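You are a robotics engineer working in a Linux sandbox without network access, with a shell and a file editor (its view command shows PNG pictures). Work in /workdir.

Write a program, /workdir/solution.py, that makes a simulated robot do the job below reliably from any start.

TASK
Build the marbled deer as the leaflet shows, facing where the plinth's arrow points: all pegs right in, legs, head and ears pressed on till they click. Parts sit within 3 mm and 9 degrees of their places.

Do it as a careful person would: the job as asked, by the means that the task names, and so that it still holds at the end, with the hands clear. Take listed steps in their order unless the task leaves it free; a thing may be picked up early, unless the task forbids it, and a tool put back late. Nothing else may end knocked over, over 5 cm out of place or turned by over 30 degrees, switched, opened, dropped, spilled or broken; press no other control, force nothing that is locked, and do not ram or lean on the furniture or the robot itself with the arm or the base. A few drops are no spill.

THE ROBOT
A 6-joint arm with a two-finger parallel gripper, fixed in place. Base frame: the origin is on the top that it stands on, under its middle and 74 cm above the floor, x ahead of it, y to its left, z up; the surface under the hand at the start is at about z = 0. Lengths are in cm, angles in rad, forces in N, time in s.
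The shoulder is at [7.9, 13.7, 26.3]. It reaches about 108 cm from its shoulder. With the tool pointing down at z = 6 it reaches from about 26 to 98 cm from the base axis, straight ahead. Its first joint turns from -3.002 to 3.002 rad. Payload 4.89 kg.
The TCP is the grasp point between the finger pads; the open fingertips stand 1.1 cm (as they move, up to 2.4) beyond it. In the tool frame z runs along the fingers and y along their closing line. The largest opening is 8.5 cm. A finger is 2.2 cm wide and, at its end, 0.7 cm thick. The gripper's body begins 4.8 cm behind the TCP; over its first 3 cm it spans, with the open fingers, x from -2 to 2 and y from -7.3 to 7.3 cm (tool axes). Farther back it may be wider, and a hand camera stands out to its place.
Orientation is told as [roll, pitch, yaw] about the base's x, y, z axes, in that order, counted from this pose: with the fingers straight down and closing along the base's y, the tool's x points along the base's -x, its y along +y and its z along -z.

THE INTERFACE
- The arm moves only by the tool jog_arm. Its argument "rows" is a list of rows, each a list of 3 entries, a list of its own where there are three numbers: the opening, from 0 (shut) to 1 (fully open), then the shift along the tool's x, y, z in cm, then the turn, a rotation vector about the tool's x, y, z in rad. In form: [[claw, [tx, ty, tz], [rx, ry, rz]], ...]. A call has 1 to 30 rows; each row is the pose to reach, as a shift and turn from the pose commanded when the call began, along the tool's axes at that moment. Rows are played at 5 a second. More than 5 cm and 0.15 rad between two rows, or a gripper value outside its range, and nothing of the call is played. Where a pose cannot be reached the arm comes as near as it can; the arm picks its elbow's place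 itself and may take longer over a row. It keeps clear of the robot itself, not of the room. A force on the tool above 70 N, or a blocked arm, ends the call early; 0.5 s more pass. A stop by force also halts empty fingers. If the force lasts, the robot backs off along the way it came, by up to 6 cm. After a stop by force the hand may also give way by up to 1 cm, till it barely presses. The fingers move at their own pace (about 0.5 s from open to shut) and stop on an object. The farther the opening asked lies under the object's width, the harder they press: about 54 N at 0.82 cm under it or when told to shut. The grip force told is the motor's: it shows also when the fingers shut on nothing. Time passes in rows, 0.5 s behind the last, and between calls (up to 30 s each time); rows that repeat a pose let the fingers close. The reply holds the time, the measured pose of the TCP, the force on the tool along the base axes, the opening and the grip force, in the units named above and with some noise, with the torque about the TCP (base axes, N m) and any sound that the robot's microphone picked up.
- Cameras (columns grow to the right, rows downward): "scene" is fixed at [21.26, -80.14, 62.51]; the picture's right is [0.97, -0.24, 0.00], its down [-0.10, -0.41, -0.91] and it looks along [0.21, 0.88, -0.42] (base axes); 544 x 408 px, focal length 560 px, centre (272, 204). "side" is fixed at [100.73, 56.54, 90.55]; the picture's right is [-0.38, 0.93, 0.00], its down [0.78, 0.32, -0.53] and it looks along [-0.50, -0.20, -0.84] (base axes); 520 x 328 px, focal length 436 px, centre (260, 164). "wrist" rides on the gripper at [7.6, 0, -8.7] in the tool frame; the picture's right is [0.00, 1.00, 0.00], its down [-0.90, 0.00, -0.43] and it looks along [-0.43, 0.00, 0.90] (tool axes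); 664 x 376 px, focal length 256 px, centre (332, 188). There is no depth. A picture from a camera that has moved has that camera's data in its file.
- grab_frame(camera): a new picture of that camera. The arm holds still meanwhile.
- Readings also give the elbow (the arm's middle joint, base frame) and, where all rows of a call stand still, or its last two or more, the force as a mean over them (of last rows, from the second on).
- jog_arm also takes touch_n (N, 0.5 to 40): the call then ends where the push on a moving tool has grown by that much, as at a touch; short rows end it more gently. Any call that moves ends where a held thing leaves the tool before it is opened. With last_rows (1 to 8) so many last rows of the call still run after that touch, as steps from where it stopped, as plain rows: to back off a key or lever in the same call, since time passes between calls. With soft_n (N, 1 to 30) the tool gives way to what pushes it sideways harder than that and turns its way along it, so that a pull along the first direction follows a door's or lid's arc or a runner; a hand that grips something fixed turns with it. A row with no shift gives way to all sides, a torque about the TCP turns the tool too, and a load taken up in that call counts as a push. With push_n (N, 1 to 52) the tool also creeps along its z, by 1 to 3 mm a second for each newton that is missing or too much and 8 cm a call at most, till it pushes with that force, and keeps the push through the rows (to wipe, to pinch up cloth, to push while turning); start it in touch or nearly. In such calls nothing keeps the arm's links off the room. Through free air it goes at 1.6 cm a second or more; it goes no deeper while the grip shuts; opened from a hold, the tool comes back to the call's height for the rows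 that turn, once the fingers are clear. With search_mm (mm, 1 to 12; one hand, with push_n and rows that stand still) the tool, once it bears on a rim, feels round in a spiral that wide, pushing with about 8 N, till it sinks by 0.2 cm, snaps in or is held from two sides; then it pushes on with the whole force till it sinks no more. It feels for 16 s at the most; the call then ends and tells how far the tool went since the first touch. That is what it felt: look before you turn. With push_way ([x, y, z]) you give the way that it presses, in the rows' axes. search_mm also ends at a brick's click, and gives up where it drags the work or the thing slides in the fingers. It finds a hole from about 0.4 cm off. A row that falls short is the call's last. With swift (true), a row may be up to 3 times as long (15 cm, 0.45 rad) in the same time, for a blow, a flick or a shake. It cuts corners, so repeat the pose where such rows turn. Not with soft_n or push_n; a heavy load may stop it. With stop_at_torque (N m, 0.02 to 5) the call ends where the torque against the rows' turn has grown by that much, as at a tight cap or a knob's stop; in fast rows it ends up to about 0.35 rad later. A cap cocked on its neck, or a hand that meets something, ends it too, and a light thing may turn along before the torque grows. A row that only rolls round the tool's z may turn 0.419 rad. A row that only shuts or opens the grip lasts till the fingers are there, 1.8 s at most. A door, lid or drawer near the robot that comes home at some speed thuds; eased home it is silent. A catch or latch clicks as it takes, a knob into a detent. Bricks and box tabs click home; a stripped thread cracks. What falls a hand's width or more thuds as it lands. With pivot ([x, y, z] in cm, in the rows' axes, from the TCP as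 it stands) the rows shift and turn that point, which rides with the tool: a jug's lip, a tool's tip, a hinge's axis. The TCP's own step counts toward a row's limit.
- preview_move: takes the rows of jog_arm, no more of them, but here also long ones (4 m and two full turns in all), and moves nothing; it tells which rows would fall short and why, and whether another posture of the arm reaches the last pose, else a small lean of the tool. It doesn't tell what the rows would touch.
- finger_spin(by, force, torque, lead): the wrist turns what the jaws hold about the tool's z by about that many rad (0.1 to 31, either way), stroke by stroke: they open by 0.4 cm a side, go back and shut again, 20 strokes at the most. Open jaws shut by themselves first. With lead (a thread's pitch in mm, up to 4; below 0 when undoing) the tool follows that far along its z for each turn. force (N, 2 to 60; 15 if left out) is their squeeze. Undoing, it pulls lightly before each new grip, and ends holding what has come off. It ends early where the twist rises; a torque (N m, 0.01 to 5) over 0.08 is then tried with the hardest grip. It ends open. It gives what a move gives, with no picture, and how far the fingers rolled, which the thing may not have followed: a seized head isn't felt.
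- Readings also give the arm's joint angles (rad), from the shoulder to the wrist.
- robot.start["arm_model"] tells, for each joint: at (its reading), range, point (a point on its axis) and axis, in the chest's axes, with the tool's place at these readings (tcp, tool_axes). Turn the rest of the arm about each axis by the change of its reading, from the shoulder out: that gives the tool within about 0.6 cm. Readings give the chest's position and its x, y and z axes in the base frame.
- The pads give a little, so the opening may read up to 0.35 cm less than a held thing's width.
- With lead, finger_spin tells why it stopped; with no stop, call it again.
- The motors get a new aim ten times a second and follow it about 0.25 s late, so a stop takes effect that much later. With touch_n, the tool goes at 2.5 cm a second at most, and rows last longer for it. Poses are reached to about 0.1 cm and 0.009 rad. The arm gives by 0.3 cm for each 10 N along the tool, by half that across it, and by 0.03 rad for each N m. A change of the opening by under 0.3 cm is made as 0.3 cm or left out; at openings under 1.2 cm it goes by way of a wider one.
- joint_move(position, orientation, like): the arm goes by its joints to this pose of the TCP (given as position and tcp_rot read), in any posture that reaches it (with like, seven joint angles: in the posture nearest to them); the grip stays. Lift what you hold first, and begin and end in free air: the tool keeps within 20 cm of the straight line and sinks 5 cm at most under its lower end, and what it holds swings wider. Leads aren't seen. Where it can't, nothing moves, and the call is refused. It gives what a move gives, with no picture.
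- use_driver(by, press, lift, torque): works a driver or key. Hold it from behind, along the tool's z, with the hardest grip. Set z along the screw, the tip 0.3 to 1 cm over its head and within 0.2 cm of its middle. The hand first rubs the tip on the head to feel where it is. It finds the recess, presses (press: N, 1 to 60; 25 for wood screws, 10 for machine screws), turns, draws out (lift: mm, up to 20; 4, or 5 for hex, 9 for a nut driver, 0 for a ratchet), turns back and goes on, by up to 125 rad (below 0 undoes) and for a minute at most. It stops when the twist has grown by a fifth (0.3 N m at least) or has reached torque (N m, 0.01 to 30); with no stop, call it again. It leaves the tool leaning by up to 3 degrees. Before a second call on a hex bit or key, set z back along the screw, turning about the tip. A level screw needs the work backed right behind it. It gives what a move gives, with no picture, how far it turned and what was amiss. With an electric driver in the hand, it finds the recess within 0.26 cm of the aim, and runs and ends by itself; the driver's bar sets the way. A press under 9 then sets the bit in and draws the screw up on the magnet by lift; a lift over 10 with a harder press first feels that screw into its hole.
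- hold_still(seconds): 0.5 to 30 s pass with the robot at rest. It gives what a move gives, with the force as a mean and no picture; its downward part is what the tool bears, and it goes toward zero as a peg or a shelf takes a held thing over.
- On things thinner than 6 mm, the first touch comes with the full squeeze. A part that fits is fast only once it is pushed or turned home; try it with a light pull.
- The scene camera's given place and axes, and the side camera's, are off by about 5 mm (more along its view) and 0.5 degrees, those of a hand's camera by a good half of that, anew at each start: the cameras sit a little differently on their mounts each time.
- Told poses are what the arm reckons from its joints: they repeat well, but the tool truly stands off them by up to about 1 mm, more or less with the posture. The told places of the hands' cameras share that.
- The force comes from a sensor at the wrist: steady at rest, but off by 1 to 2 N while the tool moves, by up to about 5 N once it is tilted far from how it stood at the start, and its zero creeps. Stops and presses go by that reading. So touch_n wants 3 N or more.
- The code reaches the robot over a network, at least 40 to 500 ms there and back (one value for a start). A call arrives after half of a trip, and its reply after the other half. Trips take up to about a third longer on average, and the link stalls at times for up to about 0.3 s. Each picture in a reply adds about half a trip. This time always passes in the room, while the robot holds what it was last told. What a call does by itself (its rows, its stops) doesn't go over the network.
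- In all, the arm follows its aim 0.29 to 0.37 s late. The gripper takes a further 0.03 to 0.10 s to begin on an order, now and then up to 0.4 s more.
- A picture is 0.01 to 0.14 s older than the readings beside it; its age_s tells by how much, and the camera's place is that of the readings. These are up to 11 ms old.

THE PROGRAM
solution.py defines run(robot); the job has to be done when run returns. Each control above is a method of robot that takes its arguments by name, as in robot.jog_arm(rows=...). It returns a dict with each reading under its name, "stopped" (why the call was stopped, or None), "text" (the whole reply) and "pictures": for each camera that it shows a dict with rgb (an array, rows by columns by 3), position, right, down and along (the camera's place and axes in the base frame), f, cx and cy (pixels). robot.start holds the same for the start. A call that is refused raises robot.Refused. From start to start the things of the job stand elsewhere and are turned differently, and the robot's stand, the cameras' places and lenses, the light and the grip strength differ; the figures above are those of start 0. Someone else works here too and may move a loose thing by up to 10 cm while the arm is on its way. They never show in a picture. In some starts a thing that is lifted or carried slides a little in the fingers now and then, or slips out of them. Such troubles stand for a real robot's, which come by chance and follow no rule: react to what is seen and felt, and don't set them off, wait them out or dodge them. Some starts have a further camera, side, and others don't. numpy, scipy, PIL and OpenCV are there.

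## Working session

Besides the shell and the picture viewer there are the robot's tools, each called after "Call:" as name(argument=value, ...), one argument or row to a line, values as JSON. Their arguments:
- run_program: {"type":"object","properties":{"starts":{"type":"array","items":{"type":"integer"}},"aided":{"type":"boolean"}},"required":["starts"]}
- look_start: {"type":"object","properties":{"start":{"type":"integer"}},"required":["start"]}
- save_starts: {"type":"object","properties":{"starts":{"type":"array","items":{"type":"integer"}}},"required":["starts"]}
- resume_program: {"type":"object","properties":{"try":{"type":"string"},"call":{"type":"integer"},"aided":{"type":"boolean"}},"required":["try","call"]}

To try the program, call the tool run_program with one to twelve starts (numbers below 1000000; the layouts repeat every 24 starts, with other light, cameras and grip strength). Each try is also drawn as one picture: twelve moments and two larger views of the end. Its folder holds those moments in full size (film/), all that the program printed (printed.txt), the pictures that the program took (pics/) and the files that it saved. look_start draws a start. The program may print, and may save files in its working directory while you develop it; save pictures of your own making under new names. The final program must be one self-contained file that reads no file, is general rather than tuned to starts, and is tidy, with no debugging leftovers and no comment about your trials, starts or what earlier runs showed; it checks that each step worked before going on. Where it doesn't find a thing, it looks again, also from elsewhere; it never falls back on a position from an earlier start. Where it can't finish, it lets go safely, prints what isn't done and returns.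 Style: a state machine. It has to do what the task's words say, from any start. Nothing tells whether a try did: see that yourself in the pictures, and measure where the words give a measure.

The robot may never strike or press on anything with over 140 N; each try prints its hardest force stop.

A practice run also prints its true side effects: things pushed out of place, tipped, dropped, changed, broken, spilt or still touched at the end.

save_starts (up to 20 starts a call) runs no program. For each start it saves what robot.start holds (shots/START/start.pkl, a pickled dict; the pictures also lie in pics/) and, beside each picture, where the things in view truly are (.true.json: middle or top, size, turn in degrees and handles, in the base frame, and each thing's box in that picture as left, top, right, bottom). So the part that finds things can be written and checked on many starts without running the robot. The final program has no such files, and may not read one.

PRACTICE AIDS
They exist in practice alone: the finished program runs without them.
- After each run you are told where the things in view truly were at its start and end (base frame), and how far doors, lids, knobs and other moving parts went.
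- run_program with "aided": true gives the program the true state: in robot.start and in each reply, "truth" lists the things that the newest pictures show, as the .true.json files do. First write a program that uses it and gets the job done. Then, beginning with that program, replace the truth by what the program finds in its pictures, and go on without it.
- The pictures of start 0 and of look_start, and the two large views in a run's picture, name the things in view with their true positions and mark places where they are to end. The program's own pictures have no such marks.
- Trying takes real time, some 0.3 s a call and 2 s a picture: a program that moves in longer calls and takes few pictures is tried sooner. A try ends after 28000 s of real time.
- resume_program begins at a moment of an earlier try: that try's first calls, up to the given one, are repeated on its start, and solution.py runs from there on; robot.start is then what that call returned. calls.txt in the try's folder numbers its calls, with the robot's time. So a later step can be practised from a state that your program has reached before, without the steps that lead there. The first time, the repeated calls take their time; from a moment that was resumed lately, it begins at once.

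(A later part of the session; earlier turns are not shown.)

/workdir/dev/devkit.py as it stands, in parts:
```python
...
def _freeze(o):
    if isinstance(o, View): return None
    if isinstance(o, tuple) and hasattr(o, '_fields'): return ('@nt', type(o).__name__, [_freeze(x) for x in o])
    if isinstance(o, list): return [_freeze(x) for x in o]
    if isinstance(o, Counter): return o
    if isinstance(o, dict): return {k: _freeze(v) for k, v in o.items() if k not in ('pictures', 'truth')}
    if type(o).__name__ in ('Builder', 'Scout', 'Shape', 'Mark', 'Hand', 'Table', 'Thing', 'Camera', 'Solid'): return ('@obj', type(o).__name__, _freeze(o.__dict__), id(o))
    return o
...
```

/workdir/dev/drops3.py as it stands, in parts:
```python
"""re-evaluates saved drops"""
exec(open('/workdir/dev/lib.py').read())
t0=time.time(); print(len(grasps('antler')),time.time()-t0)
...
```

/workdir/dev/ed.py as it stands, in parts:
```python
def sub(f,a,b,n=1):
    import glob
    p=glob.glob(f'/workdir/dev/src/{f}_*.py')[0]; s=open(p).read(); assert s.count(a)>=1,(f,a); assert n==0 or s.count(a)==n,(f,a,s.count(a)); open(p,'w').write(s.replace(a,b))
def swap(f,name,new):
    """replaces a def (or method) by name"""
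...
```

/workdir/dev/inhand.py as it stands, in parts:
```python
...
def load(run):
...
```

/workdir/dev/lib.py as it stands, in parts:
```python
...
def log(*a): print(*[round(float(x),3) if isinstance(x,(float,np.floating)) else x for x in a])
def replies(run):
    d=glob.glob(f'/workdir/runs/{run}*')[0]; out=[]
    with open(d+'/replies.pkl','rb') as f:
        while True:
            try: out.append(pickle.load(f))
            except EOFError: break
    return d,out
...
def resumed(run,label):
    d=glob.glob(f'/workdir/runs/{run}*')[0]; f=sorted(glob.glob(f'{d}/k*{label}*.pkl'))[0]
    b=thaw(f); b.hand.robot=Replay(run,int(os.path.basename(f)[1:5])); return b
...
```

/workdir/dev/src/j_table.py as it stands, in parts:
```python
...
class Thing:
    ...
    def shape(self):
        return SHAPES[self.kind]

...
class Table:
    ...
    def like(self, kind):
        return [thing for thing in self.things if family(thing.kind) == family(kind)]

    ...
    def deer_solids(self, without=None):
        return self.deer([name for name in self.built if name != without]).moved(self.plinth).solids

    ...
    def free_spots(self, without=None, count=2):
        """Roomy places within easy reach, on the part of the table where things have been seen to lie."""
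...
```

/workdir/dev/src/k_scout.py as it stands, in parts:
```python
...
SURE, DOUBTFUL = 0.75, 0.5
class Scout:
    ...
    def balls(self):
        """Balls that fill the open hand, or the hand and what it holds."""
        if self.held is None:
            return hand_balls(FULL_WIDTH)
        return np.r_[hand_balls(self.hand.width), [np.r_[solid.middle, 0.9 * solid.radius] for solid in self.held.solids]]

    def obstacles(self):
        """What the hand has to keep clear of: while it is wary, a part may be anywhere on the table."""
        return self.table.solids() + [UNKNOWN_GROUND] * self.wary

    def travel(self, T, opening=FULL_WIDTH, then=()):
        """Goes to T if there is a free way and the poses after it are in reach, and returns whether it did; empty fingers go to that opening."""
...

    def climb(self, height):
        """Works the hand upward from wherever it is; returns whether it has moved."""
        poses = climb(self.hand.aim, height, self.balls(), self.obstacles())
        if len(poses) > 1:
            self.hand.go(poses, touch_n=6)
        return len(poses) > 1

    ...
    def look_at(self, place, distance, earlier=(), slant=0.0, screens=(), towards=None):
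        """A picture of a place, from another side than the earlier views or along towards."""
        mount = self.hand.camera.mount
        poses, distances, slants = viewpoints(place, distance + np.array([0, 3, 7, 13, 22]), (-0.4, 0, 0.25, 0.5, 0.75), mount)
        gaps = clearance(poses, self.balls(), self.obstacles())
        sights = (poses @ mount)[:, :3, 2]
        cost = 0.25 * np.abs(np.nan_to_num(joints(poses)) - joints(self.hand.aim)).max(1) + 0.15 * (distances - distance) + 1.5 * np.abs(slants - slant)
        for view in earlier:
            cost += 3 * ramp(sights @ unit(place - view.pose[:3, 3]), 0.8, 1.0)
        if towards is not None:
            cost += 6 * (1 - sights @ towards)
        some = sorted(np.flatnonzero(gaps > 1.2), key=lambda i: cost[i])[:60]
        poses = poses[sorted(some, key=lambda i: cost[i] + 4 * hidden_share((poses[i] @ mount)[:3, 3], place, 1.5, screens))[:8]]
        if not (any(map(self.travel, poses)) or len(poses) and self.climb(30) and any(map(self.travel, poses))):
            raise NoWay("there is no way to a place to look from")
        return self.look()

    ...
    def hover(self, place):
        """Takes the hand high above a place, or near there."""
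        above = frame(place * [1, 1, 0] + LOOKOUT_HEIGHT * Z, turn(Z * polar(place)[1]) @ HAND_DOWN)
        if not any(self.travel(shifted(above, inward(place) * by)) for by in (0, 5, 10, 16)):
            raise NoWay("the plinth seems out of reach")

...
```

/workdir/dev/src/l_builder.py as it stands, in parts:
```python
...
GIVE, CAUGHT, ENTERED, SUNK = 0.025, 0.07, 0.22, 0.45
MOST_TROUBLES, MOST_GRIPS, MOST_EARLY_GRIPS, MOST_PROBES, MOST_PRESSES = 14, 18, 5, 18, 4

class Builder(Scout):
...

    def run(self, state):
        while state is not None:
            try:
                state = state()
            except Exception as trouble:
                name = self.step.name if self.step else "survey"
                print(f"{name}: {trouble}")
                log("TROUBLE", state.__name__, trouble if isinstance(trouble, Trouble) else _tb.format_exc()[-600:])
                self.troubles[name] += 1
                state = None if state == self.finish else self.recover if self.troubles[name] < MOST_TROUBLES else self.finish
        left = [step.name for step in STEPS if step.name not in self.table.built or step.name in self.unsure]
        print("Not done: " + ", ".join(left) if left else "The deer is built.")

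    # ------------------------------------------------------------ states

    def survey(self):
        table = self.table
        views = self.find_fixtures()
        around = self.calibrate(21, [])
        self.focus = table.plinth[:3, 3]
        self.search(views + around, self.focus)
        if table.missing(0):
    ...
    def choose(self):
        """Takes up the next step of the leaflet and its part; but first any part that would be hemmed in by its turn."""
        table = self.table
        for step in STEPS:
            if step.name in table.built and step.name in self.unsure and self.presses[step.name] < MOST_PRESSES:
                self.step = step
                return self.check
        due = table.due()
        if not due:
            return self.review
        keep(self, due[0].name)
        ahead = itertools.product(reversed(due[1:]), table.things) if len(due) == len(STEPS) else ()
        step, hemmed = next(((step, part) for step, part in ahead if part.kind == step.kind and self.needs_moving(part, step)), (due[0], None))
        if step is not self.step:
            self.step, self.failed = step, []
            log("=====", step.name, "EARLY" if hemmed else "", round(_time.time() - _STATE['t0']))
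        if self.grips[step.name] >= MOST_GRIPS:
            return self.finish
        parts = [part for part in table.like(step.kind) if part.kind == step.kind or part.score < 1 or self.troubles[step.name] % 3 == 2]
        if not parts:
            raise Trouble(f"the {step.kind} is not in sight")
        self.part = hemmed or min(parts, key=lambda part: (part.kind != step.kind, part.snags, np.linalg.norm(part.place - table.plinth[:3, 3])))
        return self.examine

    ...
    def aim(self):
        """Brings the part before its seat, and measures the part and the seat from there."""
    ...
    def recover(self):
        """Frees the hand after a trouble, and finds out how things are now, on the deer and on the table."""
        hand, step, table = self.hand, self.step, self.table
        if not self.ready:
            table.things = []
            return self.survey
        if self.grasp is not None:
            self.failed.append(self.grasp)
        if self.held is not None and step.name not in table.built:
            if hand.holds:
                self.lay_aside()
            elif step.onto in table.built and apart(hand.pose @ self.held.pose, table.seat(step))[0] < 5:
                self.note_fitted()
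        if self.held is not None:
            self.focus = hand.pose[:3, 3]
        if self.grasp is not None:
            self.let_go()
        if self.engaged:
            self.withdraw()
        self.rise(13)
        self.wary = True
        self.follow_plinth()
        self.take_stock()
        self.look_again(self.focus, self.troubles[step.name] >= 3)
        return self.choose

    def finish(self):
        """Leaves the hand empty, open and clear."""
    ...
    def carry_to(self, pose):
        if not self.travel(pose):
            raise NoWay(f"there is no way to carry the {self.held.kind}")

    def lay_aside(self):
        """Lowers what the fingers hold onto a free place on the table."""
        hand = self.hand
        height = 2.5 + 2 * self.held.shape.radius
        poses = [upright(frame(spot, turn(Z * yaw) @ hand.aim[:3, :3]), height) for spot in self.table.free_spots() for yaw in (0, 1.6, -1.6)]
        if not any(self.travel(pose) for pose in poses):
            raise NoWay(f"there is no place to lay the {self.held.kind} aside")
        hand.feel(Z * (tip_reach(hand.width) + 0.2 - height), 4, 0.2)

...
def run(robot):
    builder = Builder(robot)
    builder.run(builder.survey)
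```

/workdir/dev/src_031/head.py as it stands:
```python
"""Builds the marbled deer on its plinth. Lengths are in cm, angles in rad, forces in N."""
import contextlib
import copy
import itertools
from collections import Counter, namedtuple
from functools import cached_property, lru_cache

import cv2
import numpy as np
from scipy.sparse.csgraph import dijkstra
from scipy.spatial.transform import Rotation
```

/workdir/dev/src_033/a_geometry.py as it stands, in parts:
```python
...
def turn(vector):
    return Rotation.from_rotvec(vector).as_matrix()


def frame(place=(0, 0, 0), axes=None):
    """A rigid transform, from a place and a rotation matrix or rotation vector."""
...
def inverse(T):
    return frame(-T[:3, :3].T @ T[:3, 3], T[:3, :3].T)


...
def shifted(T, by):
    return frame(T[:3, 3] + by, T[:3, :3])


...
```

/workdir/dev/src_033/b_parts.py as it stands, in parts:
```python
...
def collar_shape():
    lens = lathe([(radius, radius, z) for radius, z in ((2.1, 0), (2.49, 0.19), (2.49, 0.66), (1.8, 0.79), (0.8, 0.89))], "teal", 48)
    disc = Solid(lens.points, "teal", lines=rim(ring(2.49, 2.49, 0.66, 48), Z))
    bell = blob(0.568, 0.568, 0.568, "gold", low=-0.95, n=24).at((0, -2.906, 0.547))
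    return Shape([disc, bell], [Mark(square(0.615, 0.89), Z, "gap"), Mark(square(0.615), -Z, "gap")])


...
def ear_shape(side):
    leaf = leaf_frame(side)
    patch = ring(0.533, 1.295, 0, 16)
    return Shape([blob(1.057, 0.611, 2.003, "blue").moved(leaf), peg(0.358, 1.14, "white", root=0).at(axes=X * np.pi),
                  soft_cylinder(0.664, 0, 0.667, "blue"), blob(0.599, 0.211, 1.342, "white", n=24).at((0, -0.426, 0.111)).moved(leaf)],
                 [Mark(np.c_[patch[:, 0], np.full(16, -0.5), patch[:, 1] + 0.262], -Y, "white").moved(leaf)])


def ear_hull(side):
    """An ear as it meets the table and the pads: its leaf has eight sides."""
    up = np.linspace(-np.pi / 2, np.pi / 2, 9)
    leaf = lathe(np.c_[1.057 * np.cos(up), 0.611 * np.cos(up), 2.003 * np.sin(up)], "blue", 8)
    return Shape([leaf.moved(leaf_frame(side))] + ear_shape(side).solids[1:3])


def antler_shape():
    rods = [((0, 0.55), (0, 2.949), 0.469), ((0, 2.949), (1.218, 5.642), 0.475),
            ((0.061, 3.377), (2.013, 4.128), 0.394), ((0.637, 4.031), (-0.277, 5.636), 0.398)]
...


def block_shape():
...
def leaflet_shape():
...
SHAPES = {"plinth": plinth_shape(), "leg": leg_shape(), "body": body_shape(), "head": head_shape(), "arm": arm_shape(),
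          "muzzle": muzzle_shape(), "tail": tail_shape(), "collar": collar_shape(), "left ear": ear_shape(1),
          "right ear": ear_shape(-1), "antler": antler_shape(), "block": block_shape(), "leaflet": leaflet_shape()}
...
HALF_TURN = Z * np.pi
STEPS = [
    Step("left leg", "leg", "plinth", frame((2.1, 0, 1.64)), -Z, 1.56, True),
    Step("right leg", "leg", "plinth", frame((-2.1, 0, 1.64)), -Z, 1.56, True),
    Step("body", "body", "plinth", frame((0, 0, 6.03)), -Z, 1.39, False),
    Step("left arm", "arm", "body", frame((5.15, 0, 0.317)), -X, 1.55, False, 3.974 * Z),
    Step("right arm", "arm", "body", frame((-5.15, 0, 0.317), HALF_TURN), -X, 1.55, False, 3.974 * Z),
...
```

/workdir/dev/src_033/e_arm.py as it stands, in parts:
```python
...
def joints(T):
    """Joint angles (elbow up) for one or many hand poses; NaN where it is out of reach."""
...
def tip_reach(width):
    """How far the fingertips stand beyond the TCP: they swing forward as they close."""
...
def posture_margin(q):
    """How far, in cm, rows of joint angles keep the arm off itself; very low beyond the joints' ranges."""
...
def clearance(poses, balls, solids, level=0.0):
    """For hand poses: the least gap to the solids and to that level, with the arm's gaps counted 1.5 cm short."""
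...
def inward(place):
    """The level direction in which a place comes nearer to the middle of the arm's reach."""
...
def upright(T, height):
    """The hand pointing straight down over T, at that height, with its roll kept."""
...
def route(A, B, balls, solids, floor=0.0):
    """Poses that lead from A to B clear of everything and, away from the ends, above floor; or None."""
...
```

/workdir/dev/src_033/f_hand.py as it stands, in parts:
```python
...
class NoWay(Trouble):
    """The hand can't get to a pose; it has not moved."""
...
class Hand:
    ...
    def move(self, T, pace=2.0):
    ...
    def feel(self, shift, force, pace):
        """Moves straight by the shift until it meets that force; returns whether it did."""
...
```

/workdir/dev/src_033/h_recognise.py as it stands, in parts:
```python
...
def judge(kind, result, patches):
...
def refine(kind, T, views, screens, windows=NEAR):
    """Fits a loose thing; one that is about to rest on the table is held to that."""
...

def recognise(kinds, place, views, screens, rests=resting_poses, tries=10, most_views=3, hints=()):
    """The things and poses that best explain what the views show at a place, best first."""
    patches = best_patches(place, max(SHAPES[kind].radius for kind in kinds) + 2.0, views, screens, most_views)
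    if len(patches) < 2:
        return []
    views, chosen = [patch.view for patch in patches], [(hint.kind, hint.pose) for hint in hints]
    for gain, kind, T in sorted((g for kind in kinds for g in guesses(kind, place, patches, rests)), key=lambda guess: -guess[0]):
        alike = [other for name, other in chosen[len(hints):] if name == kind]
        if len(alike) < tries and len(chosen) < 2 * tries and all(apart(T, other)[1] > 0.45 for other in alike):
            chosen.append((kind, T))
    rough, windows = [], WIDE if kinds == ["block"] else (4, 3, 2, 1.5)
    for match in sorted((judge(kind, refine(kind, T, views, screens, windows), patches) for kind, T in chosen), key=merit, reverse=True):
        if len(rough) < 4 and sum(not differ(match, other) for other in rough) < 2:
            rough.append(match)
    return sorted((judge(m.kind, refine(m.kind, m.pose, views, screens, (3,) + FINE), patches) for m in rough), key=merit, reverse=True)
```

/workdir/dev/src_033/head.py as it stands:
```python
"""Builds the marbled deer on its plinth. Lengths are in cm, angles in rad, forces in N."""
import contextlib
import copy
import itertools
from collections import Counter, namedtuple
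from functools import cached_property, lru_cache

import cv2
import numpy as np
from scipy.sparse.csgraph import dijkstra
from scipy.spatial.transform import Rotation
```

```bash
cd /workdir; cat dev/src/b_parts.py; cat dev/devkit.py; cat dev/build.py; cat dev/main_dev.py
```

```text
# ---------------------------------------------------------------- the parts
# Each is modelled as it stands in the deer: z up, its front toward -y.

def side_socket(size, middle, level, half, way):
    """The mouth of a level socket in a blob of this size (a, b, c, power) whose middle is at that height."""
    a, b, c, power = size
    across, deep = (a, b) if way[1] else (b, a)
    points = []
    for u, v in half * np.array([(1, -1), (1, 0), (1, 1), (0, 1), (-1, 1), (-1, 0), (-1, -1), (0, -1)]):
        full = (1 - abs((level + v - middle) / c) ** power) ** (2 / power)
        points.append(way * deep * np.sqrt(full - (u / across) ** 2) + np.cross(Z, way) * u + Z * (level + v))
    return Mark(points, way, "hole")


def soft_cylinder(radius, low, high, colour, edge=0.06):
    small = radius - edge
    return lathe([(small, small, low), (radius, radius, low + edge), (radius, radius, high - edge), (small, small, high)], colour, 24)


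def plinth_shape():
    disc = lathe([(6.49, 6.49, 0), (6.49, 6.49, 1.26), (6.11, 6.11, 1.64)], "black", 64)
    pegs = [peg(0.45, 1.56, "black", root=0).at((side * 2.1, 0, 1.64)) for side in (-1, 1)]
    return Shape([disc] + pegs, [Mark([[0, -5.94, 1.66], [1.34, -3.98, 1.66], [-1.34, -3.98, 1.66]], Z, "pink")])


def leg_shape():
    shin = blob(1.816, 2.024, 2.885, "blue", 4.09, -0.713, 0.809, rims=(0, -1)).at((0, 0, 2.057))
    pin = lathe([(0.505, 0.505, 4.37), (0.505, 0.505, 5.665), (0.405, 0.405, 5.765)], "white", 20)
    toes = [blob(0.761, 1.017, 0.833, "black", 3.18, -0.712, n=24).at((side * 0.689, -1.948, 0.6)) for side in (-1, 1)]
    return Shape([shin, pin] + toes, [Mark(square(0.458), -Z, "hole")])


def body_shape():
    size, middle = (4.105, 2.817, 4.028, 2.79), 2.88
    belly = ring(1.516, 1.258, 0, 16)
    belly = np.c_[belly[:, 0], -size[1] * np.sqrt(1 - (belly[:, 0] / size[0]) ** 2 - np.abs(belly[:, 1] / size[2]) ** size[3]), belly[:, 1] + middle]
    trunk = blob(*size[:3], "pink", size[3], -middle / size[2], n=48).at((0, 0, middle))
    sockets = [side_socket(size, middle, 2.2, 0.458, Y)] + [side_socket(size, middle, 4.293, 0.458, way) for way in (X, -X)]
    return Shape([trunk, peg(0.605, 2.565, "white").at((0, 0, 6.6))], sockets + [Mark(belly, -Y, "white")])


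def head_shape():
    size, middle = (4.517, 2.912, 3.541, 2.754), 3.144
    solids = [blob(*size[:3], "pink", size[3], -middle / size[2], n=48).at((0, 0, middle))]
    marks = [side_socket(size, middle, 2.552, 0.456, -Y)]
    for side in (-1, 1):
        for x, z in ((3.21, 6.518), (1.254, 6.773)):
            solids.append(soft_cylinder(0.848, z - 1.8, z, "pink", 0.09).at((side * x, 0, 0)))
            marks.append(Mark(square(0.36, z) + side * x * X, Z, "hole"))
        solids.append(blob(0.353, 0.256, 0.472, "black", n=16).at((side * 1.903, -2.565, 4.266)))
    return Shape(solids, marks)


def arm_shape():
    return Shape([blob(1.162, 1.312, 2.511, "blue", 2.872).at((0, 0, 2.765)),
                  peg(0.458, 1.58, "white").at((-1.1, 0, 3.974), -Y * np.pi / 2),
                  blob(0.899, 1.059, 0.8, "black", 2.99, -0.864, n=24).at((0, 0, 0.691))])


def muzzle_shape():
    return Shape([blob(1.822, 1.126, 1.366, "white", 2.79, -0.858).at((0, 0, 1.172)),
                  peg(0.46, 1.623, "white").at((0, 1.0, 1.15), -X * np.pi / 2),
                  blob(0.633, 0.355, 0.494, "black", n=24).at((0, -1.012, 1.557))])


def tail_shape():
    return Shape([blob(1.116, 1.27, 1.148, "white", 2.5, -0.699).at((0, 0, 0.802)),
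                  peg(0.46, 1.66, "white").at((0, -1.1, 0.985), X * np.pi / 2)])


def collar_shape():
    lens = lathe([(radius, radius, z) for radius, z in ((2.1, 0), (2.49, 0.19), (2.49, 0.66), (1.8, 0.79), (0.8, 0.89))], "teal", 48)
    disc = Solid(lens.points, "teal", lines=rim(ring(2.49, 2.49, 0.66, 48), Z))
    bell = blob(0.568, 0.568, 0.568, "gold", low=-0.95, n=24).at((0, -2.906, 0.547))
    return Shape([disc, bell], [Mark(square(0.615, 0.89), Z, "gap"), Mark(square(0.615), -Z, "gap")])


def leaf_frame(side):
    return frame((side * 1.188, 0, 1.73), side * 0.728 * Y)


def ear_shape(side):
    leaf = leaf_frame(side)
    patch = ring(0.533, 1.295, 0, 16)
    return Shape([blob(1.057, 0.611, 2.003, "blue").moved(leaf), peg(0.358, 1.14, "white", root=0).at(axes=X * np.pi),
                  soft_cylinder(0.664, 0, 0.667, "blue"), blob(0.599, 0.211, 1.342, "white", n=24).at((0, -0.426, 0.111)).moved(leaf)],
                 [Mark(np.c_[patch[:, 0], np.full(16, -0.5), patch[:, 1] + 0.262], -Y, "white").moved(leaf)])


def ear_hull(side):
    """An ear as it meets the table and the pads: its leaf has eight sides."""
    up = np.linspace(-np.pi / 2, np.pi / 2, 9)
    leaf = lathe(np.c_[1.057 * np.cos(up), 0.611 * np.cos(up), 2.003 * np.sin(up)], "blue", 8)
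    return Shape([leaf.moved(leaf_frame(side))] + ear_shape(side).solids[1:3])


def antler_shape():
    rods = [((0, 0.55), (0, 2.949), 0.469), ((0, 2.949), (1.218, 5.642), 0.475),
            ((0.061, 3.377), (2.013, 4.128), 0.394), ((0.637, 4.031), (-0.277, 5.636), 0.398)]
    solids = [rod((a[0], 0, a[1]), (b[0], 0, b[1]), radius, "gold") for a, b, radius in rods]
    return Shape([solids[0], peg(0.35, 1.14, "gold", root=0).at(axes=X * np.pi), soft_cylinder(0.669, 0, 0.46, "gold", 0.02)] + solids[1:])


def block_shape():
    rails = [Solid(box((-12, front, 0), (12, back, top), "wood").points, "wood", BOX_FACES,
                   rim(np.array([[12, front, top], [12, back, top], [-12, back, top], [-12, front, top]]), Z))
             for front, back, top in ((-5.19, -1.19, 2.36), (1.32, 5.32, 1.96))]
    return Shape(rails + [box((-12, -1.5, 0), (12, 1.6, 0.4), "wood")], [Mark(ring(1.372, 1.372, 2.36, 24) + (side * 6, -3.19, 0), Z, "hole") for side in (-1, 1)])


def leaflet_shape():
    profile = [(-9.84, 0), (5.3, 26.1), (5.6, 25.9), (-9.3, 0)]
    faces = np.r_[BOX_FACES, [unit([0, -1, 0.58]), unit([0, 1, -0.58])]]
    return Shape([Solid([(x, y, z) for x in (-21, 21) for y, z in profile], "white", faces)])


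SHAPES = {"plinth": plinth_shape(), "leg": leg_shape(), "body": body_shape(), "head": head_shape(), "arm": arm_shape(),
          "muzzle": muzzle_shape(), "tail": tail_shape(), "collar": collar_shape(), "left ear": ear_shape(1),
          "right ear": ear_shape(-1), "antler": antler_shape(), "block": block_shape(), "leaflet": leaflet_shape()}
HULLS = {**SHAPES, "left ear": ear_hull(1), "right ear": ear_hull(-1)}

# A step puts a part of that kind at its seat on the part of an earlier step. It goes in along way, on a line
# through peg (both in the part's axes), for depth cm from where peg and socket meet; some parts click at the end.
Step = namedtuple("Step", "name kind onto seat way depth clicks peg", defaults=[0 * Z])
HALF_TURN = Z * np.pi
STEPS = [
    Step("left leg", "leg", "plinth", frame((2.1, 0, 1.64)), -Z, 1.56, True),
    Step("right leg", "leg", "plinth", frame((-2.1, 0, 1.64)), -Z, 1.56, True),
    Step("body", "body", "plinth", frame((0, 0, 6.03)), -Z, 1.39, False),
    Step("left arm", "arm", "body", frame((5.15, 0, 0.317)), -X, 1.55, False, 3.974 * Z),
    Step("right arm", "arm", "body", frame((-5.15, 0, 0.317), HALF_TURN), -X, 1.55, False, 3.974 * Z),
    Step("tail", "tail", "body", frame((0, 4.0, 1.217)), -Y, 1.55, False, 0.985 * Z),
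    Step("collar", "collar", "body", frame((0, 0, 6.65)), -Z, 2.5, False),
    Step("head", "head", "body", frame((0, 0, 7.5)), -Z, 1.65, True),
    Step("left ear", "left ear", "head", frame((3.21, 0, 6.518)), -Z, 1.14, True),
    Step("right ear", "right ear", "head", frame((-3.21, 0, 6.518)), -Z, 1.14, True),
    Step("left antler", "antler", "head", frame((1.254, 0, 6.773)), -Z, 1.14, False),
    Step("right antler", "antler", "head", frame((-1.254, 0, 6.773), HALF_TURN), -Z, 1.14, False),
    Step("muzzle", "muzzle", "head", frame((0, -3.97, 1.44)), Y, 1.55, False, 1.15 * Z),
]
# ---- development only
import pickle as _pickle, time as _time, os as _os, traceback as _tb, sys as _sys
np.set_printoptions(precision=3, suppress=True, linewidth=200)
_STATE = dict(n=0, t0=_time.time(), snaps=0)
def log(*a):
    with open("log.txt", "a") as f:
        print(f"[{_STATE['n']}]", *[round(float(x), 3) if isinstance(x, (float, np.floating)) else x for x in a], file=f)
def _draw(view, shape, T, screens=(), size=280):
    e = outline(shape, T, view, screens, 1.5); o, w = find_edges(view, e, 1.)
    P = np.clip(view.project(carry(T, shape.points)), 0, view.size); c = (P.min(0) + P.max(0)) / 2; h = max(np.ptp(P, axis=0).max() / 2 + 10, 25); k = size / (2 * h)
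    M = np.array([[-k, 0, size / 2 + k * c[0]], [0, -k, size / 2 + k * c[1]]])
    im = cv2.warpAffine(np.clip(view.rgb * view.grey, 0, 255).astype(np.uint8)[:, :, ::-1].copy(), M, (size, size), flags=cv2.INTER_CUBIC)
    for p, oo, ww in zip(e.pixels @ M[:, :2].T + M[:, 2], o, w):
        cv2.circle(im, tuple((p * 8).round().astype(int)), 5, (0, 255, 0) if abs(oo) < .7 and ww > .15 else (0, 0, 255), -1, cv2.LINE_AA, 3)
    return im
def snap(label, items):
    if not items: return
    im = np.hstack([_draw(*i) for i in items])
    cv2.putText(im, f"{_STATE['n']} {label}", (3, 14), 0, .5, (0, 255, 255), 1)
    _STATE['snaps'] += 1
    cv2.imwrite(f"s{_STATE['n']:04d}_{label}.jpg", im, [1, 90])
def _slim(r):
    r = dict(r); r['pictures'] = {k: dict(p, rgb=cv2.imencode('.png', np.asarray(p['rgb']))[1]) for k, p in r.get('pictures', {}).items()}
    return r
class _Recorder:
    def __init__(s, robot):
        s.robot, s.start, s.Refused = robot, robot.start, robot.Refused
        s.f = open("replies.pkl", "wb"); _pickle.dump((_STATE['n'], 'start', {}, _slim(robot.start)), s.f)
    def __getattr__(s, name):
        def call(**kw):
            r = getattr(s.robot, name)(**kw); _STATE['n'] += 1
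            _pickle.dump((_STATE['n'], name, kw, _slim(r)), s.f); s.f.flush()
            if name not in ('grab_frame', 'preview_move'):
                known = ('stopped in', 'time_s', 'position', 'tcp_rot', 'force', 'mean force', 'torque', 'width', 'finger_force', 'joint', 'elbow', 'chest')
                extra = [l for l in r['text'].split('\n') if not l.startswith(known)]
                opts = {k: (np.round(v, 2).tolist()) for k, v in kw.items() if k != 'rows'}
                with open("calls.log", "a") as f:
                    print(f"[{_STATE['n']}] t={r.get('time_s')} {name} {len(kw.get('rows', []))} {opts or ''} p={r.get('position')} F={r.get('mean force', r.get('force'))} M={r.get('torque')} w={r.get('width')} g={r.get('finger_force')} {(r['stopped'] or '')[:60]} {extra or ''}", file=f)
                if extra or r['stopped'] and not opts: log('   !', (r['stopped'] or '')[:80], extra)
            if name == 'preview_move' and 'fall short' in r['text']: log('   preview', r['text'][r['text'].index('('):][:90])
            return r
        return call
def keep(builder, label):
    robot, builder.hand.robot = builder.hand.robot, None
    try: _pickle.dump(_freeze(builder), open(f"k{_STATE['n']:04d}_{label.replace(' ', '_')}.pkl", "wb"))
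    finally: builder.hand.robot = robot
def _freeze(o):
    if isinstance(o, View): return None
    if isinstance(o, tuple) and hasattr(o, '_fields'): return ('@nt', type(o).__name__, [_freeze(x) for x in o])
    if isinstance(o, list): return [_freeze(x) for x in o]
    if isinstance(o, Counter): return o
    if isinstance(o, dict): return {k: _freeze(v) for k, v in o.items() if k not in ('pictures', 'truth')}
    if type(o).__name__ in ('Builder', 'Scout', 'Shape', 'Mark', 'Hand', 'Table', 'Thing', 'Camera', 'Solid'): return ('@obj', type(o).__name__, _freeze(o.__dict__), id(o))
    return o
def _thaw(o, seen):
    if isinstance(o, tuple) and o and isinstance(o[0], str) and o[0] == '@nt': return globals()[o[1]](*[_thaw(x, seen) for x in o[2]])
    if isinstance(o, tuple) and o and isinstance(o[0], str) and o[0] == '@obj':
        if o[3] not in seen:
            x = seen[o[3]] = object.__new__(globals()[o[1]]); x.__dict__.update(_thaw(o[2], seen))
        return seen[o[3]]
    if isinstance(o, list): return [_thaw(x, seen) for x in o]
    if isinstance(o, Counter): return o
    if isinstance(o, dict): return {k: _thaw(v, seen) for k, v in o.items()}
    return o
def truth_things(truth):
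    out = []
    for t in truth:
        kind = {'collar': 'collar', 'ear': 'left ear'}.get(t['name'].split()[-1], t['name'].split()[-1])
        if kind not in SHAPES: continue
        R = turn(Z * np.radians(t['yaw'])); sh = SHAPES[kind]
        if t['tilt'] > 20: R = R @ turn(X * np.pi / 2)
        T = frame(np.array(t['centre']) - R @ sh.middle, R)
        if kind == 'leaflet': T = frame(np.array(t['centre']) * [1, 1, 0], R)
        if t['tilt'] == 0 and kind != 'antler': T[2, 3] = 0
        out.append(Thing(kind, T))
    return out
#!/usr/bin/env python3
"""build.py final | dev [main.py] [resume.pkl] [last=N]"""
import sys,glob,re,base64,os
src=['/workdir/dev/src/head.py']+sorted(glob.glob('/workdir/dev/src/?_*.py'))
text='\n\n'.join(open(f).read().strip('\n')+'\n' for f in src)
if sys.argv[1]=='final':
    text=''.join(l for l in text.splitlines(True) if not re.match(r'\s*(log|snap|keep)\(',l))
else:
    res='None'; main=None; last=99
    for a in sys.argv[2:]:
        if a.endswith('.pkl'): res=repr((int(os.path.basename(a)[1:5]),base64.b64encode(open(a,'rb').read()).decode()))
        elif a.startswith('last='): last=int(a[5:])
        else: main=a
    text+='\n\n'+open('/workdir/dev/devkit.py').read()+f'\n_RESUME={res}\n_LAST={last}\n'+open('/workdir/dev/'+(main or 'main_dev.py')).read()
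compile(text,'solution.py','exec')
open('/workdir/solution.py','w').write(text); print(len(text.splitlines()),'lines')
def run(robot):
    if _RESUME:
        _STATE['n'] = _RESUME[0]
        import base64
        b = _thaw(_pickle.loads(base64.b64decode(_RESUME[1])), {}); b.hand.robot = _Recorder(robot); b.step = None
        for p in b.pads: p[2] = []
        first = b.choose
    else:
        b = Builder(_Recorder(robot)); first = b.survey
    if _LAST < 99: del STEPS[_LAST:]
    globals()["MOST_TROUBLES"] = 7
    b.run(first)
    log('END', round(_time.time() - _STATE['t0']), dict(b.troubles), sorted(b.unsure))
```

```bash
cd /workdir; cat > /tmp/prune.py <<'E'
import pickle,os,glob,shutil
d='/workdir/runs/033_start170'
with open(d+'/replies.pkl','rb') as f, open('/tmp/r170.pkl','wb') as g:
    while True:
        r=pickle.load(f)
        if r[0]>660: break
        pickle.dump(r,g)
shutil.move('/tmp/r170.pkl',d+'/replies.pkl')
for p in glob.glob(d+'/[ks][0-9]*'):
    b=os.path.basename(p); n=int(b[1:].split('_')[0])
    if n>660: os.remove(p)
print(len(os.listdir(d+'/pics')))
E
python3 /tmp/prune.py; du -sh runs/033_start170/*/ ; awk -F'[][]' '$2>=557 && $2<=640' runs/033_start151/log.txt | cut -c1-200 | head -60
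```

```text
17386
2.5M	runs/033_start170/film/
2.9G	runs/033_start170/pics/
[557] CHECK left ear 0.905 158.0 [ 0.055 -0.068 -0.068  0.006  0.007  0.009] deer 0.829
[557] ===== right ear  1097
[564] inspect right ear 0.936 [0.19 0.98 0.09 0.58] [('right ear', 0.34, -0.2)]
[564] stopover inf 7.183 [0.19 0.98 0.09 0.7 ]
[567] grasp 2.0 width 2.099 line [ 0.7 -0.1  0.7] along [-0.1 -1.  -0.1] lean 0.107
[568] before grip 0.977 103.0 [-0.005  0.001  0.011]
[572] touched down -0.003
[575] gripped -0.099
[577] in hand 0.934 0.932 0.0 [-0.02 -0.   -0.01 -0.    0.01 -0.02] [-0.04 -0.03 -0.05  0.01  0.    0.  ]
[577] no way False
[577] TROUBLE set_down there is no way to carry the right ear
[577] no way False
[577] no way False
[577] no way False
[577] no way False
[577] no way False
[577] no way False
[577] TROUBLE recover there is no place to lay the right ear aside
[577] no way False
[577] no way False
[577] no way False
[577] no way False
[577] no way False
[577] no way False
[577] TROUBLE recover there is no place to lay the right ear aside
[577] no way False
[577] no way False
[577] no way False
[577] no way False
[577] no way False
[577] no way False
[577] TROUBLE recover there is no place to lay the right ear aside
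[577] no way False
[577] no way False
[577] no way False
[577] no way False
[577] no way False
[577] no way False
[577] TROUBLE recover there is no place to lay the right ear aside
[577] no way False
[577] no way False
[577] no way False
[577] no way False
[577] no way False
[577] no way False
[577] TROUBLE recover there is no place to lay the right ear aside
[577] no way False
[577] no way False
[577] no way False
[577] no way False
[577] no way False
[577] no way False
[577] TROUBLE recover there is no place to lay the right ear aside
[577] no way False
[577] no way False
[577] no way False
[577] no way False
[577] no way False
[577] no way False
[582] END 1183 {'right ear': 7} []
```

```bash
cd /workdir; rm -rf runs/033_start170/pics; cat > /tmp/t151.py <<'E'
exec(open('/workdir/dev/lib.py').read())
b=resumed('033_start151','0557'); b.step=None
s=b.choose
try:
    while True:
        print(s.__name__); s=s()
except Exception as e: print(repr(e))
h=b.hand
print(h.aim, joints(h.aim))
print('gap',clearance(h.aim,b.balls(),b.obstacles()), posture_margin(joints(h.aim[None])))
for up in range(0,30,2):
    T=shifted(h.aim,Z*up); print(up, clearance(T,b.balls(),b.obstacles()), [ (n,round(float(clearance(T,b.balls(),s)[0]),2)) for n,s in (('deer',b.table.deer_solids()),('leaf',b.table.leaflet.solids),('wall',b.table.walls))])
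goal=shifted(b.stop@inverse(b.held.pose),Z*2.5); print(goal, clearance(goal,b.balls(),b.obstacles()))
P=climb(h.aim,30,b.balls(),b.obstacles()); print(len(P), P[-1][:3,3], clearance(P,b.balls(),b.obstacles()))
print(route(P[-1],goal,b.balls(),b.obstacles()) is not None)
pickle.dump(_freeze(b.table),open('/tmp/b151.pkl','wb'))
E
OMP_NUM_THREADS=1 python3 /tmp/t151.py
```

```text
choose
===== right ear  0
examine
inspect right ear 0.936 [0.19 0.98 0.09 0.58] [('right ear', 0.34, -0.2)]
plan
stopover inf 7.183 [0.19 0.98 0.09 0.7 ]
pick
grasp 2.0 width 2.099 line [ 0.7 -0.1  0.7] along [-0.1 -1.  -0.1] lean 0.107
before grip 0.977 103.0 [-0.005  0.001  0.011]
touched down -0.003
gripped -0.099
in hand 0.934 0.932 0.0 [-0.02 -0.   -0.01 -0.    0.01 -0.02] [-0.04 -0.03 -0.05  0.01  0.    0.  ]
set_down
no way False
NoWay('there is no way to carry the right ear')
[[ 0.817  0.567  0.098  2.13 ]
 [ 0.573 -0.819 -0.035 57.754]
 [ 0.061  0.085 -0.995  5.652]
 [ 0.     0.     0.     1.   ]] [ 1.448  0.6    1.902  2.479  1.673 -2.301]
gap [1.057] [7.199]
0 [1.057] [('deer', 1.06), ('leaf', 1.7), ('wall', 1.7)]
2 [1.055] [('deer', 1.06), ('leaf', 3.7), ('wall', 3.7)]
4 [1.44] [('deer', 1.44), ('leaf', 4.0), ('wall', 4.0)]
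6 [2.204] [('deer', 2.2), ('leaf', 4.0), ('wall', 4.0)]
8 [3.613] [('deer', 3.61), ('leaf', 4.0), ('wall', 4.0)]
10 [4.] [('deer', 4.0), ('leaf', 4.0), ('wall', 4.0)]
12 [4.] [('deer', 4.0), ('leaf', 4.0), ('wall', 4.0)]
14 [4.] [('deer', 4.0), ('leaf', 4.0), ('wall', 4.0)]
16 [4.] [('deer', 4.0), ('leaf', 4.0), ('wall', 4.0)]
18 [4.] [('deer', 4.0), ('leaf', 4.0), ('wall', 4.0)]
20 [4.] [('deer', 4.0), ('leaf', 4.0), ('wall', 4.0)]
22 [4.] [('deer', 4.0), ('leaf', 4.0), ('wall', 4.0)]
24 [4.] [('deer', 4.0), ('leaf', 4.0), ('wall', 4.0)]
26 [4.] [('deer', 4.0), ('leaf', 4.0), ('wall', 4.0)]
28 [4.] [('deer', 4.0), ('leaf', 4.0), ('wall', 4.0)]
[[ 0.142  0.986  0.09  31.063]
 [ 0.989 -0.146  0.039 39.739]
 [ 0.051  0.083 -0.995  5.261]
 [ 0.     0.     0.     1.   ]] [1.316]
14 [ 2.13  57.754 31.652] [1.057 3.289 3.056 3.508 3.606 4.    4.    4.    4.    4.    4.    4.    4.    4.   ]
True
```

```bash
cd /workdir; cat dev/ed.py; cat > /tmp/e1.py <<'E'
from ed import *
sub('k','''    def climb(self, height):
        """Works the hand''','''    def travel_to_any(self, poses):
        """Goes to the first of the poses to which there is a way, if need be after climbing out of a narrow place; returns whether it did."""
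        return any(map(self.travel, poses)) or len(poses) > 0 and self.climb(30) and any(map(self.travel, poses))

    def climb(self, height):
        """Works the hand''')
sub('k','''        if not (any(map(self.travel, poses)) or len(poses) and self.climb(30) and any(map(self.travel, poses))):''','''        if not self.travel_to_any(poses):''')
sub('k','''        if not any(self.travel(shifted(above, inward(place) * by)) for by in (0, 5, 10, 16)):''','''        if not self.travel_to_any([shifted(above, inward(place) * by) for by in (0, 5, 10, 16)]):''')
sub('l','''        if not self.travel(pose):
            raise NoWay(f"there is no way to carry''','''        if not self.travel_to_any([pose]):
            raise NoWay(f"there is no way to carry''')
swap('l','lay_aside','''    def lay_aside(self):
        """Lowers what the fingers hold onto a free place on the table, or else onto what is under it."""
        hand, height = self.hand, 2.5 + 2 * self.held.shape.radius
        spots = itertools.product(self.table.free_spots(), (0, 1.6, -1.6))
        self.travel_to_any([upright(frame(spot, turn(Z * yaw) @ hand.aim[:3, :3]), height) for spot, yaw in spots])
        hand.feel(Z * (tip_reach(hand.width) + 0.2 - hand.aim[2, 3]), 4, 0.2)
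''')
sub('l','''        parts = [part for part in table.like(step.kind) if part.kind == step.kind or part.score < 1 or self.troubles[step.name] % 3 == 2]
        if not parts:
''','''        parts = [part for part in table.like(step.kind) if part.kind == step.kind or part.score < 1]
        if not parts:
            for part in table.like(step.kind):
                part.score = DOUBTFUL
''')
sub('l','''        while state is not None:
            try:
                state = state()
''','''        for count in itertools.count():
            if state is None:
                break
            try:
                state = state() if count < MOST_STATES else self.finish()
''')
sub('l','''state = None if state == self.finish else self.recover''','''state = None if state == self.finish or count >= MOST_STATES else self.recover''')
sub('l','''MOST_TROUBLES, MOST_GRIPS,''','''MOST_STATES, MOST_TROUBLES, MOST_GRIPS,''')
sub('l','''= 14, 18, 5, 18, 4''','''= 500, 14, 18, 5, 18, 4''')
E
PYTHONPATH=dev python3 /tmp/e1.py; grep -n "ear_shape\|leaf_frame\|ear_hull" dev/src/*.py
```

```text
def sub(f,a,b,n=1):
    import glob
    p=glob.glob(f'/workdir/dev/src/{f}_*.py')[0]; s=open(p).read(); assert s.count(a)>=1,(f,a); assert n==0 or s.count(a)==n,(f,a,s.count(a)); open(p,'w').write(s.replace(a,b))
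def swap(f,name,new):
    """replaces a def (or method) by name"""
    import glob,re
    p=glob.glob(f'/workdir/dev/src/{f}_*.py')[0]; L=open(p).read().split('\n')
    i=[k for k,l in enumerate(L) if re.match(rf'\s*def {name}\(',l)]; assert len(i)==1,(name,i); i=i[0]
    ind=len(L[i])-len(L[i].lstrip()); j=i+1
    while j<len(L) and (not L[j].strip() or len(L[j])-len(L[j].lstrip())>ind): j+=1
    while not L[j-1].strip(): j-=1
    L[i:j]=new.strip('\n').split('\n') if new.strip() else []; open(p,'w').write('\n'.join(L))
dev/src/b_parts.py:78:def leaf_frame(side):
dev/src/b_parts.py:82:def ear_shape(side):
dev/src/b_parts.py:83:    leaf = leaf_frame(side)
dev/src/b_parts.py:90:def ear_hull(side):
dev/src/b_parts.py:94:    return Shape([leaf.moved(leaf_frame(side))] + ear_shape(side).solids[1:3])
dev/src/b_parts.py:118:          "muzzle": muzzle_shape(), "tail": tail_shape(), "collar": collar_shape(), "left ear": ear_shape(1),
dev/src/b_parts.py:119:          "right ear": ear_shape(-1), "antler": antler_shape(), "block": block_shape(), "leaflet": leaflet_shape()}
dev/src/b_parts.py:120:HULLS = {**SHAPES, "left ear": ear_hull(1), "right ear": ear_hull(-1)}
dev/src/g_grasps.py:35:    middle, leaf = carry(leaf_frame(side), (0, 0, 0.1)), leaf_frame(side)[:3, :3]
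```

```bash
cd /workdir; cat > /tmp/e2.py <<'E'
from ed import *
import re
p='/workdir/dev/src/l_builder.py'; s=open(p).read()
a=s.index('    def run(self, state):'); b=s.index('    # ------------------------------------------------------------ states')
s=s[:a]+'''    def run(self, state):
        for _ in range(MOST_STATES):
            if state != self.finish:
                state = self.attempt(state)
        self.attempt(self.finish)
        left = [step.name for step in STEPS if step.name not in self.table.built or step.name in self.unsure]
        print("Not done: " + ", ".join(left) if left else "The deer is built.")

    def attempt(self, state):
        """Runs a state and returns the next; a trouble leads to recovery, and too many in one step lead to the end."""
        try:
            return state()
        except Exception as trouble:
            name = self.step.name if self.step else "survey"
            print(f"{name}: {trouble}")
            log("TROUBLE", state.__name__, trouble if isinstance(trouble, Trouble) else _tb.format_exc()[-600:])
            self.troubles[name] += 1
            return self.recover if self.troubles[name] < MOST_TROUBLES else self.finish

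'''+s[b:]
open(p,'w').write(s)
sub('b','''def leaf_frame(side):''','''EAR_SIDES = {"left ear": 1, "right ear": -1}


def leaf_frame(side):''')
sub('h','''def recognise(kinds,''','''def twins(match, kinds):
    """For an ear: the ears of these kinds, either face up, that have their leaf where it has."""
    if match.kind not in EAR_SIDES:
        return []
    leaf = match.pose @ leaf_frame(EAR_SIDES[match.kind])
    return [(kind, leaf @ frame(axes=flip) @ inverse(leaf_frame(EAR_SIDES[kind]))) for kind in kinds if kind in EAR_SIDES for flip in (0 * Z, HALF_TURN)]


def recognise(kinds,''')
sub('h','''    for match in sorted((judge(kind, refine(kind, T, views, screens, windows), patches) for kind, T in chosen), key=merit, reverse=True):
''','''    matches = [judge(kind, refine(kind, T, views, screens, windows), patches) for kind, T in chosen]
    if matches:
        matches += [judge(kind, refine(kind, T, views, screens, windows), patches) for kind, T in twins(max(matches, key=merit), kinds)]
    for match in sorted(matches, key=merit, reverse=True):
''')
E
PYTHONPATH=dev python3 /tmp/e2.py; sed -n 28,60p dev/src/g_grasps.py; grep -n "def frame" -A8 dev/src/a_geometry.py
cat > /tmp/t170.py <<'E'
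exec(open('/workdir/dev/lib.py').read())
b=resumed('033_start170','0132'); b.step=None
s=b.choose
try:
    while True:
        print(s.__name__); s=s()
except Exception as e: print(repr(e))
E
OMP_NUM_THREADS=1 python3 /tmp/t170.py
```

```text
    if kind == "collar":
        return [((0, 0, 0.43), X, 0), (None, Y, SPARE)] + fan((0, 0, 0.43), Z, (25, 50, 130, 155), 0.5) + [((x, 1.2, 0.43), Z, SPARE) for x in (-1.3, 1.3)]
    if kind == "antler":
        return ([((0.55, 0, 4.5), Y, 0), ((1.0, 0, 5.15), turn(Y * 0.43) @ X, 2)] + fan((0, 0, 1.9), Z, (0, 90), 1) + fan((0, 0, 1.9), Z, (25, 155), 2)
                + fan(None, Y, (0, 105), SPARE) + fan((0, 0, -0.6), Z, (0, 90), SPARE) + fan((0, 0, 1.9), Z, (55, 125), SPARE)
                + [(tine, turn(Y * slope) @ turn(Z * roll) @ X, SPARE) for tine, slope in (((1.75, 0, 4.03), 1.2), ((-0.15, 0, 5.41), -0.52)) for roll in (-0.8, 0, 0.8)])
    side = 1 if kind == "left ear" else -1
    middle, leaf = carry(leaf_frame(side), (0, 0, 0.1)), leaf_frame(side)[:3, :3]
    return ([(middle, Y, 0), (None, unit([side * 0.57, 0, 1]), SPARE)] + fan((0, 0, -0.6), Z, (0, 90), SPARE)
            + [(middle, leaf @ turn(Z * roll) @ X, 0.3 + abs(roll)) for roll in (0, -0.12, 0.12, -0.23, 0.23)]
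            + [(middle, leaf @ turn(Z * roll) @ X, SPARE) for roll in (-1.34, 1.34)])


@lru_cache(None)
def grasps(kind):
    """Every grasp of a part in which only the pads touch it, and do so well within their faces."""
    shape, found = HULLS[kind], []
    for centre, line, cost in pinches(kind):
        points = shape.points if centre is None else min(shape.solids, key=lambda solid: solid.gap(np.array(centre))).points
        ends = [points[side * points @ line > (side * points @ line).max() - 0.003] for side in (-1, 1)]
        contacts = np.array([end.mean(0) if centre is None else np.clip(centre, end.min(0), end.max(0)) for end in ends])
        width, centre = np.ptp(points @ line), contacts.mean(0)
        flush = all(len(end) == 4 and np.median(np.ptp(end, axis=0)) > 0.6 for end in ends)
        cost += 20 * max(0.99 - unit(contacts[1] - contacts[0]) @ line, 0)
        first = Z if abs(line[2]) < 0.5 else Y
        first = unit(first - line * (first @ line))
        hands, costs = [], []
        for angle, sign in itertools.product(np.radians(np.arange(0, 360, 10)), (1, -1)):
            z = turn(line * angle) @ first
            x = np.cross(sign * line, z)
            for depth, aside in itertools.product((0.2, 0.32, 0.44, 0.56, 0.8, 1.2), (0, -0.4, 0.4, -0.65, 0.65, -0.85, 0.85)):
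                tip = centre + z * depth + x * aside
                margins = np.array([((tip - contacts) @ z).min(), 1.1 - np.abs((tip - contacts) @ x).max()])
15:def frame(place=(0, 0, 0), axes=None):
16-    """A rigid transform, from a place and a rotation matrix or rotation vector."""
17-    T = np.eye(4)
18-    T[:3, 3] = place
19-    if axes is not None:
20-        T[:3, :3] = axes if np.ndim(axes) == 2 else turn(axes)
21-    return T
22-
23-
choose
at ease left ear inf False
===== left ear EARLY 8
examine
inspect left ear 0.85 [-0.17  0.98  0.08  0.62] [('right ear', 0.64, -0.2)]
   next to block 0.881 380.0 [-0.01 -0.09  0.07 -0.    0.    0.  ]
   next to antler 0.766 323.0 [-0.03  0.02  0.1   0.01  0.01  0.01]
   next to arm 0.955 301.0 [-0.01 -0.06  0.03 -0.    0.    0.  ]
forestall
at ease left ear inf False
nudge
nudge [ -8.999 -10.725  -0.   ] 0.3 0.3
examine
inspect left ear 0.888 [-0.21  0.97  0.1   0.62] [('right ear', 0.65, -0.2)]
   next to block 0.972 470.0 [ 0.03 -0.04 -0.02  0.    0.   -0.  ]
   next to antler 0.785 280.0 [-0.   -0.05  0.06 -0.    0.    0.01]
   next to antler 0.764 287.0 [ 0.05  0.02  0.   -0.    0.   -0.01]
forestall
at ease left ear inf False
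nudge
EOFError('replay diverges at 158: jog_arm')
```

```bash
cd /workdir; cat > /tmp/e3.py <<'E'
from ed import *
sub('g','''    side = 1 if kind == "left ear" else -1
''','''    side = EAR_SIDES[kind]
''')
sub('b','''"collar": collar_shape(), "left ear": ear_shape(1),
          "right ear": ear_shape(-1), "antler": antler_shape(), "block": block_shape(), "leaflet": leaflet_shape()}
HULLS = {**SHAPES, "left ear": ear_hull(1), "right ear": ear_hull(-1)}''','''"collar": collar_shape(), "antler": antler_shape(),
          "block": block_shape(), "leaflet": leaflet_shape(), **{kind: ear_shape(side) for kind, side in EAR_SIDES.items()}}
HULLS = {**SHAPES, **{kind: ear_hull(side) for kind, side in EAR_SIDES.items()}}''')
E
PYTHONPATH=dev python3 /tmp/e3.py; OMP_NUM_THREADS=1 python3 /tmp/t151.py 2>&1 | head -20; python3 dev/build.py dev; cp -r dev/src dev/src_034
```

```text
choose
===== right ear  0
examine
inspect right ear 0.936 [0.2  0.98 0.09 0.58] [('right ear', 0.34, -0.2)]
plan
stopover inf 7.184 [0.2  0.98 0.09 0.7 ]
pick
grasp 2.0 width 2.099 line [ 0.7 -0.1  0.7] along [-0.1 -1.  -0.1] lean 0.107
before grip 0.977 103.0 [-0.005  0.001  0.011]
touched down -0.003
gripped -0.099
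in hand 0.934 0.917 -0.018 [-0.02 -0.   -0.01  0.    0.01 -0.02] [-0.04 -0.01 -0.02 -0.    0.01 -0.01]
set_down
no way False
no way False
NoWay('there is no way to carry the right ear')
[[ 0.819  0.566  0.094  2.06 ]
 [ 0.571 -0.82  -0.037 57.77 ]
 [ 0.056  0.084 -0.995  5.65 ]
 [ 0.     0.     0.     1.   ]] [ 1.447  0.6    1.9    2.475  1.669 -2.3  ]
2857 lines
```

```bash
cd /workdir; python3 dev/build.py dev runs/033_start151/k0557_right_ear.pkl
```

```text
2857 lines
```

Call:
resume_program(
  try="033_start151",
  call=557,
)

```text
start 151: the program ran to its end; ended at 1569 s after 232 calls; force stops 0; side effects: none; picture: runs/034_start151/film.png
truly, at the start (base frame, cm): deer plinth middle [14.2, 60.7, 1.6], turned 89.0 degrees; deer body middle [32.5, 41.4, 4.6], turned -3.0 degrees; bell collar middle [27.2, 52.4, 0.6], turned 166.0 degrees; deer antler middle [12.2, 81.3, 4.3], turned 91.0 degrees; deer arm middle [8.0, 45.2, 2.7], turned -162.0 degrees; deer antler middle [12.1, 85.8, 4.3], turned -89.0 degrees; deer arm middle [1.0, 72.0, 2.7], turned 93.0 degrees; deer muzzle middle [30.8, 62.4, 1.3], turned -43.0 degrees; deer tail middle [29.6, 80.1, 1.0], turned 27.0 degrees; deer leg middle [18.1, 47.9, 1.6], turned -111.0 degrees; deer leg middle [14.5, 35.8, 2.9], turned 79.0 degrees; deer head middle [4.0, 35.8, 3.4], turned -170.0 degrees; deer ear middle [2.2, 57.9, 0.5], turned -13.0 degrees; deer ear middle [4.3, 79.5, 0.5], turned 91.0 degrees
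truly, at the end (base frame, cm): deer plinth middle [14.2, 60.7, 1.6], turned 89.0 degrees; deer body middle [14.3, 60.7, 10.6], turned 89.0 degrees; bell collar middle [14.7, 60.7, 13.2], turned 89.0 degrees; deer antler middle [14.3, 62.7, 22.6], turned 88.0 degrees; deer arm middle [14.3, 65.2, 8.9], turned 87.0 degrees; deer antler middle [14.1, 58.7, 22.6], turned -92.0 degrees; deer arm middle [14.1, 56.3, 8.9], turned -93.0 degrees; deer muzzle middle [17.5, 60.6, 16.1], turned 88.0 degrees; deer tail middle [10.9, 60.8, 8.1], turned 89.0 degrees; deer leg middle [14.7, 62.8, 4.5], turned 86.0 degrees; deer leg middle [14.6, 58.6, 4.5], turned 88.0 degrees; deer head middle [14.2, 60.7, 16.9], turned 88.0 degrees; deer ear middle [14.1, 56.5, 21.1], turned 88.0 degrees; deer ear middle [14.3, 64.9, 21.1], turned 88.0 degrees; leaflet middle [-13.6, 65.8, 13.3], turned 90.0 degrees
The deer is built.
```

```bash
cd /workdir; python3 dev/build.py dev
```

```text
2857 lines
```

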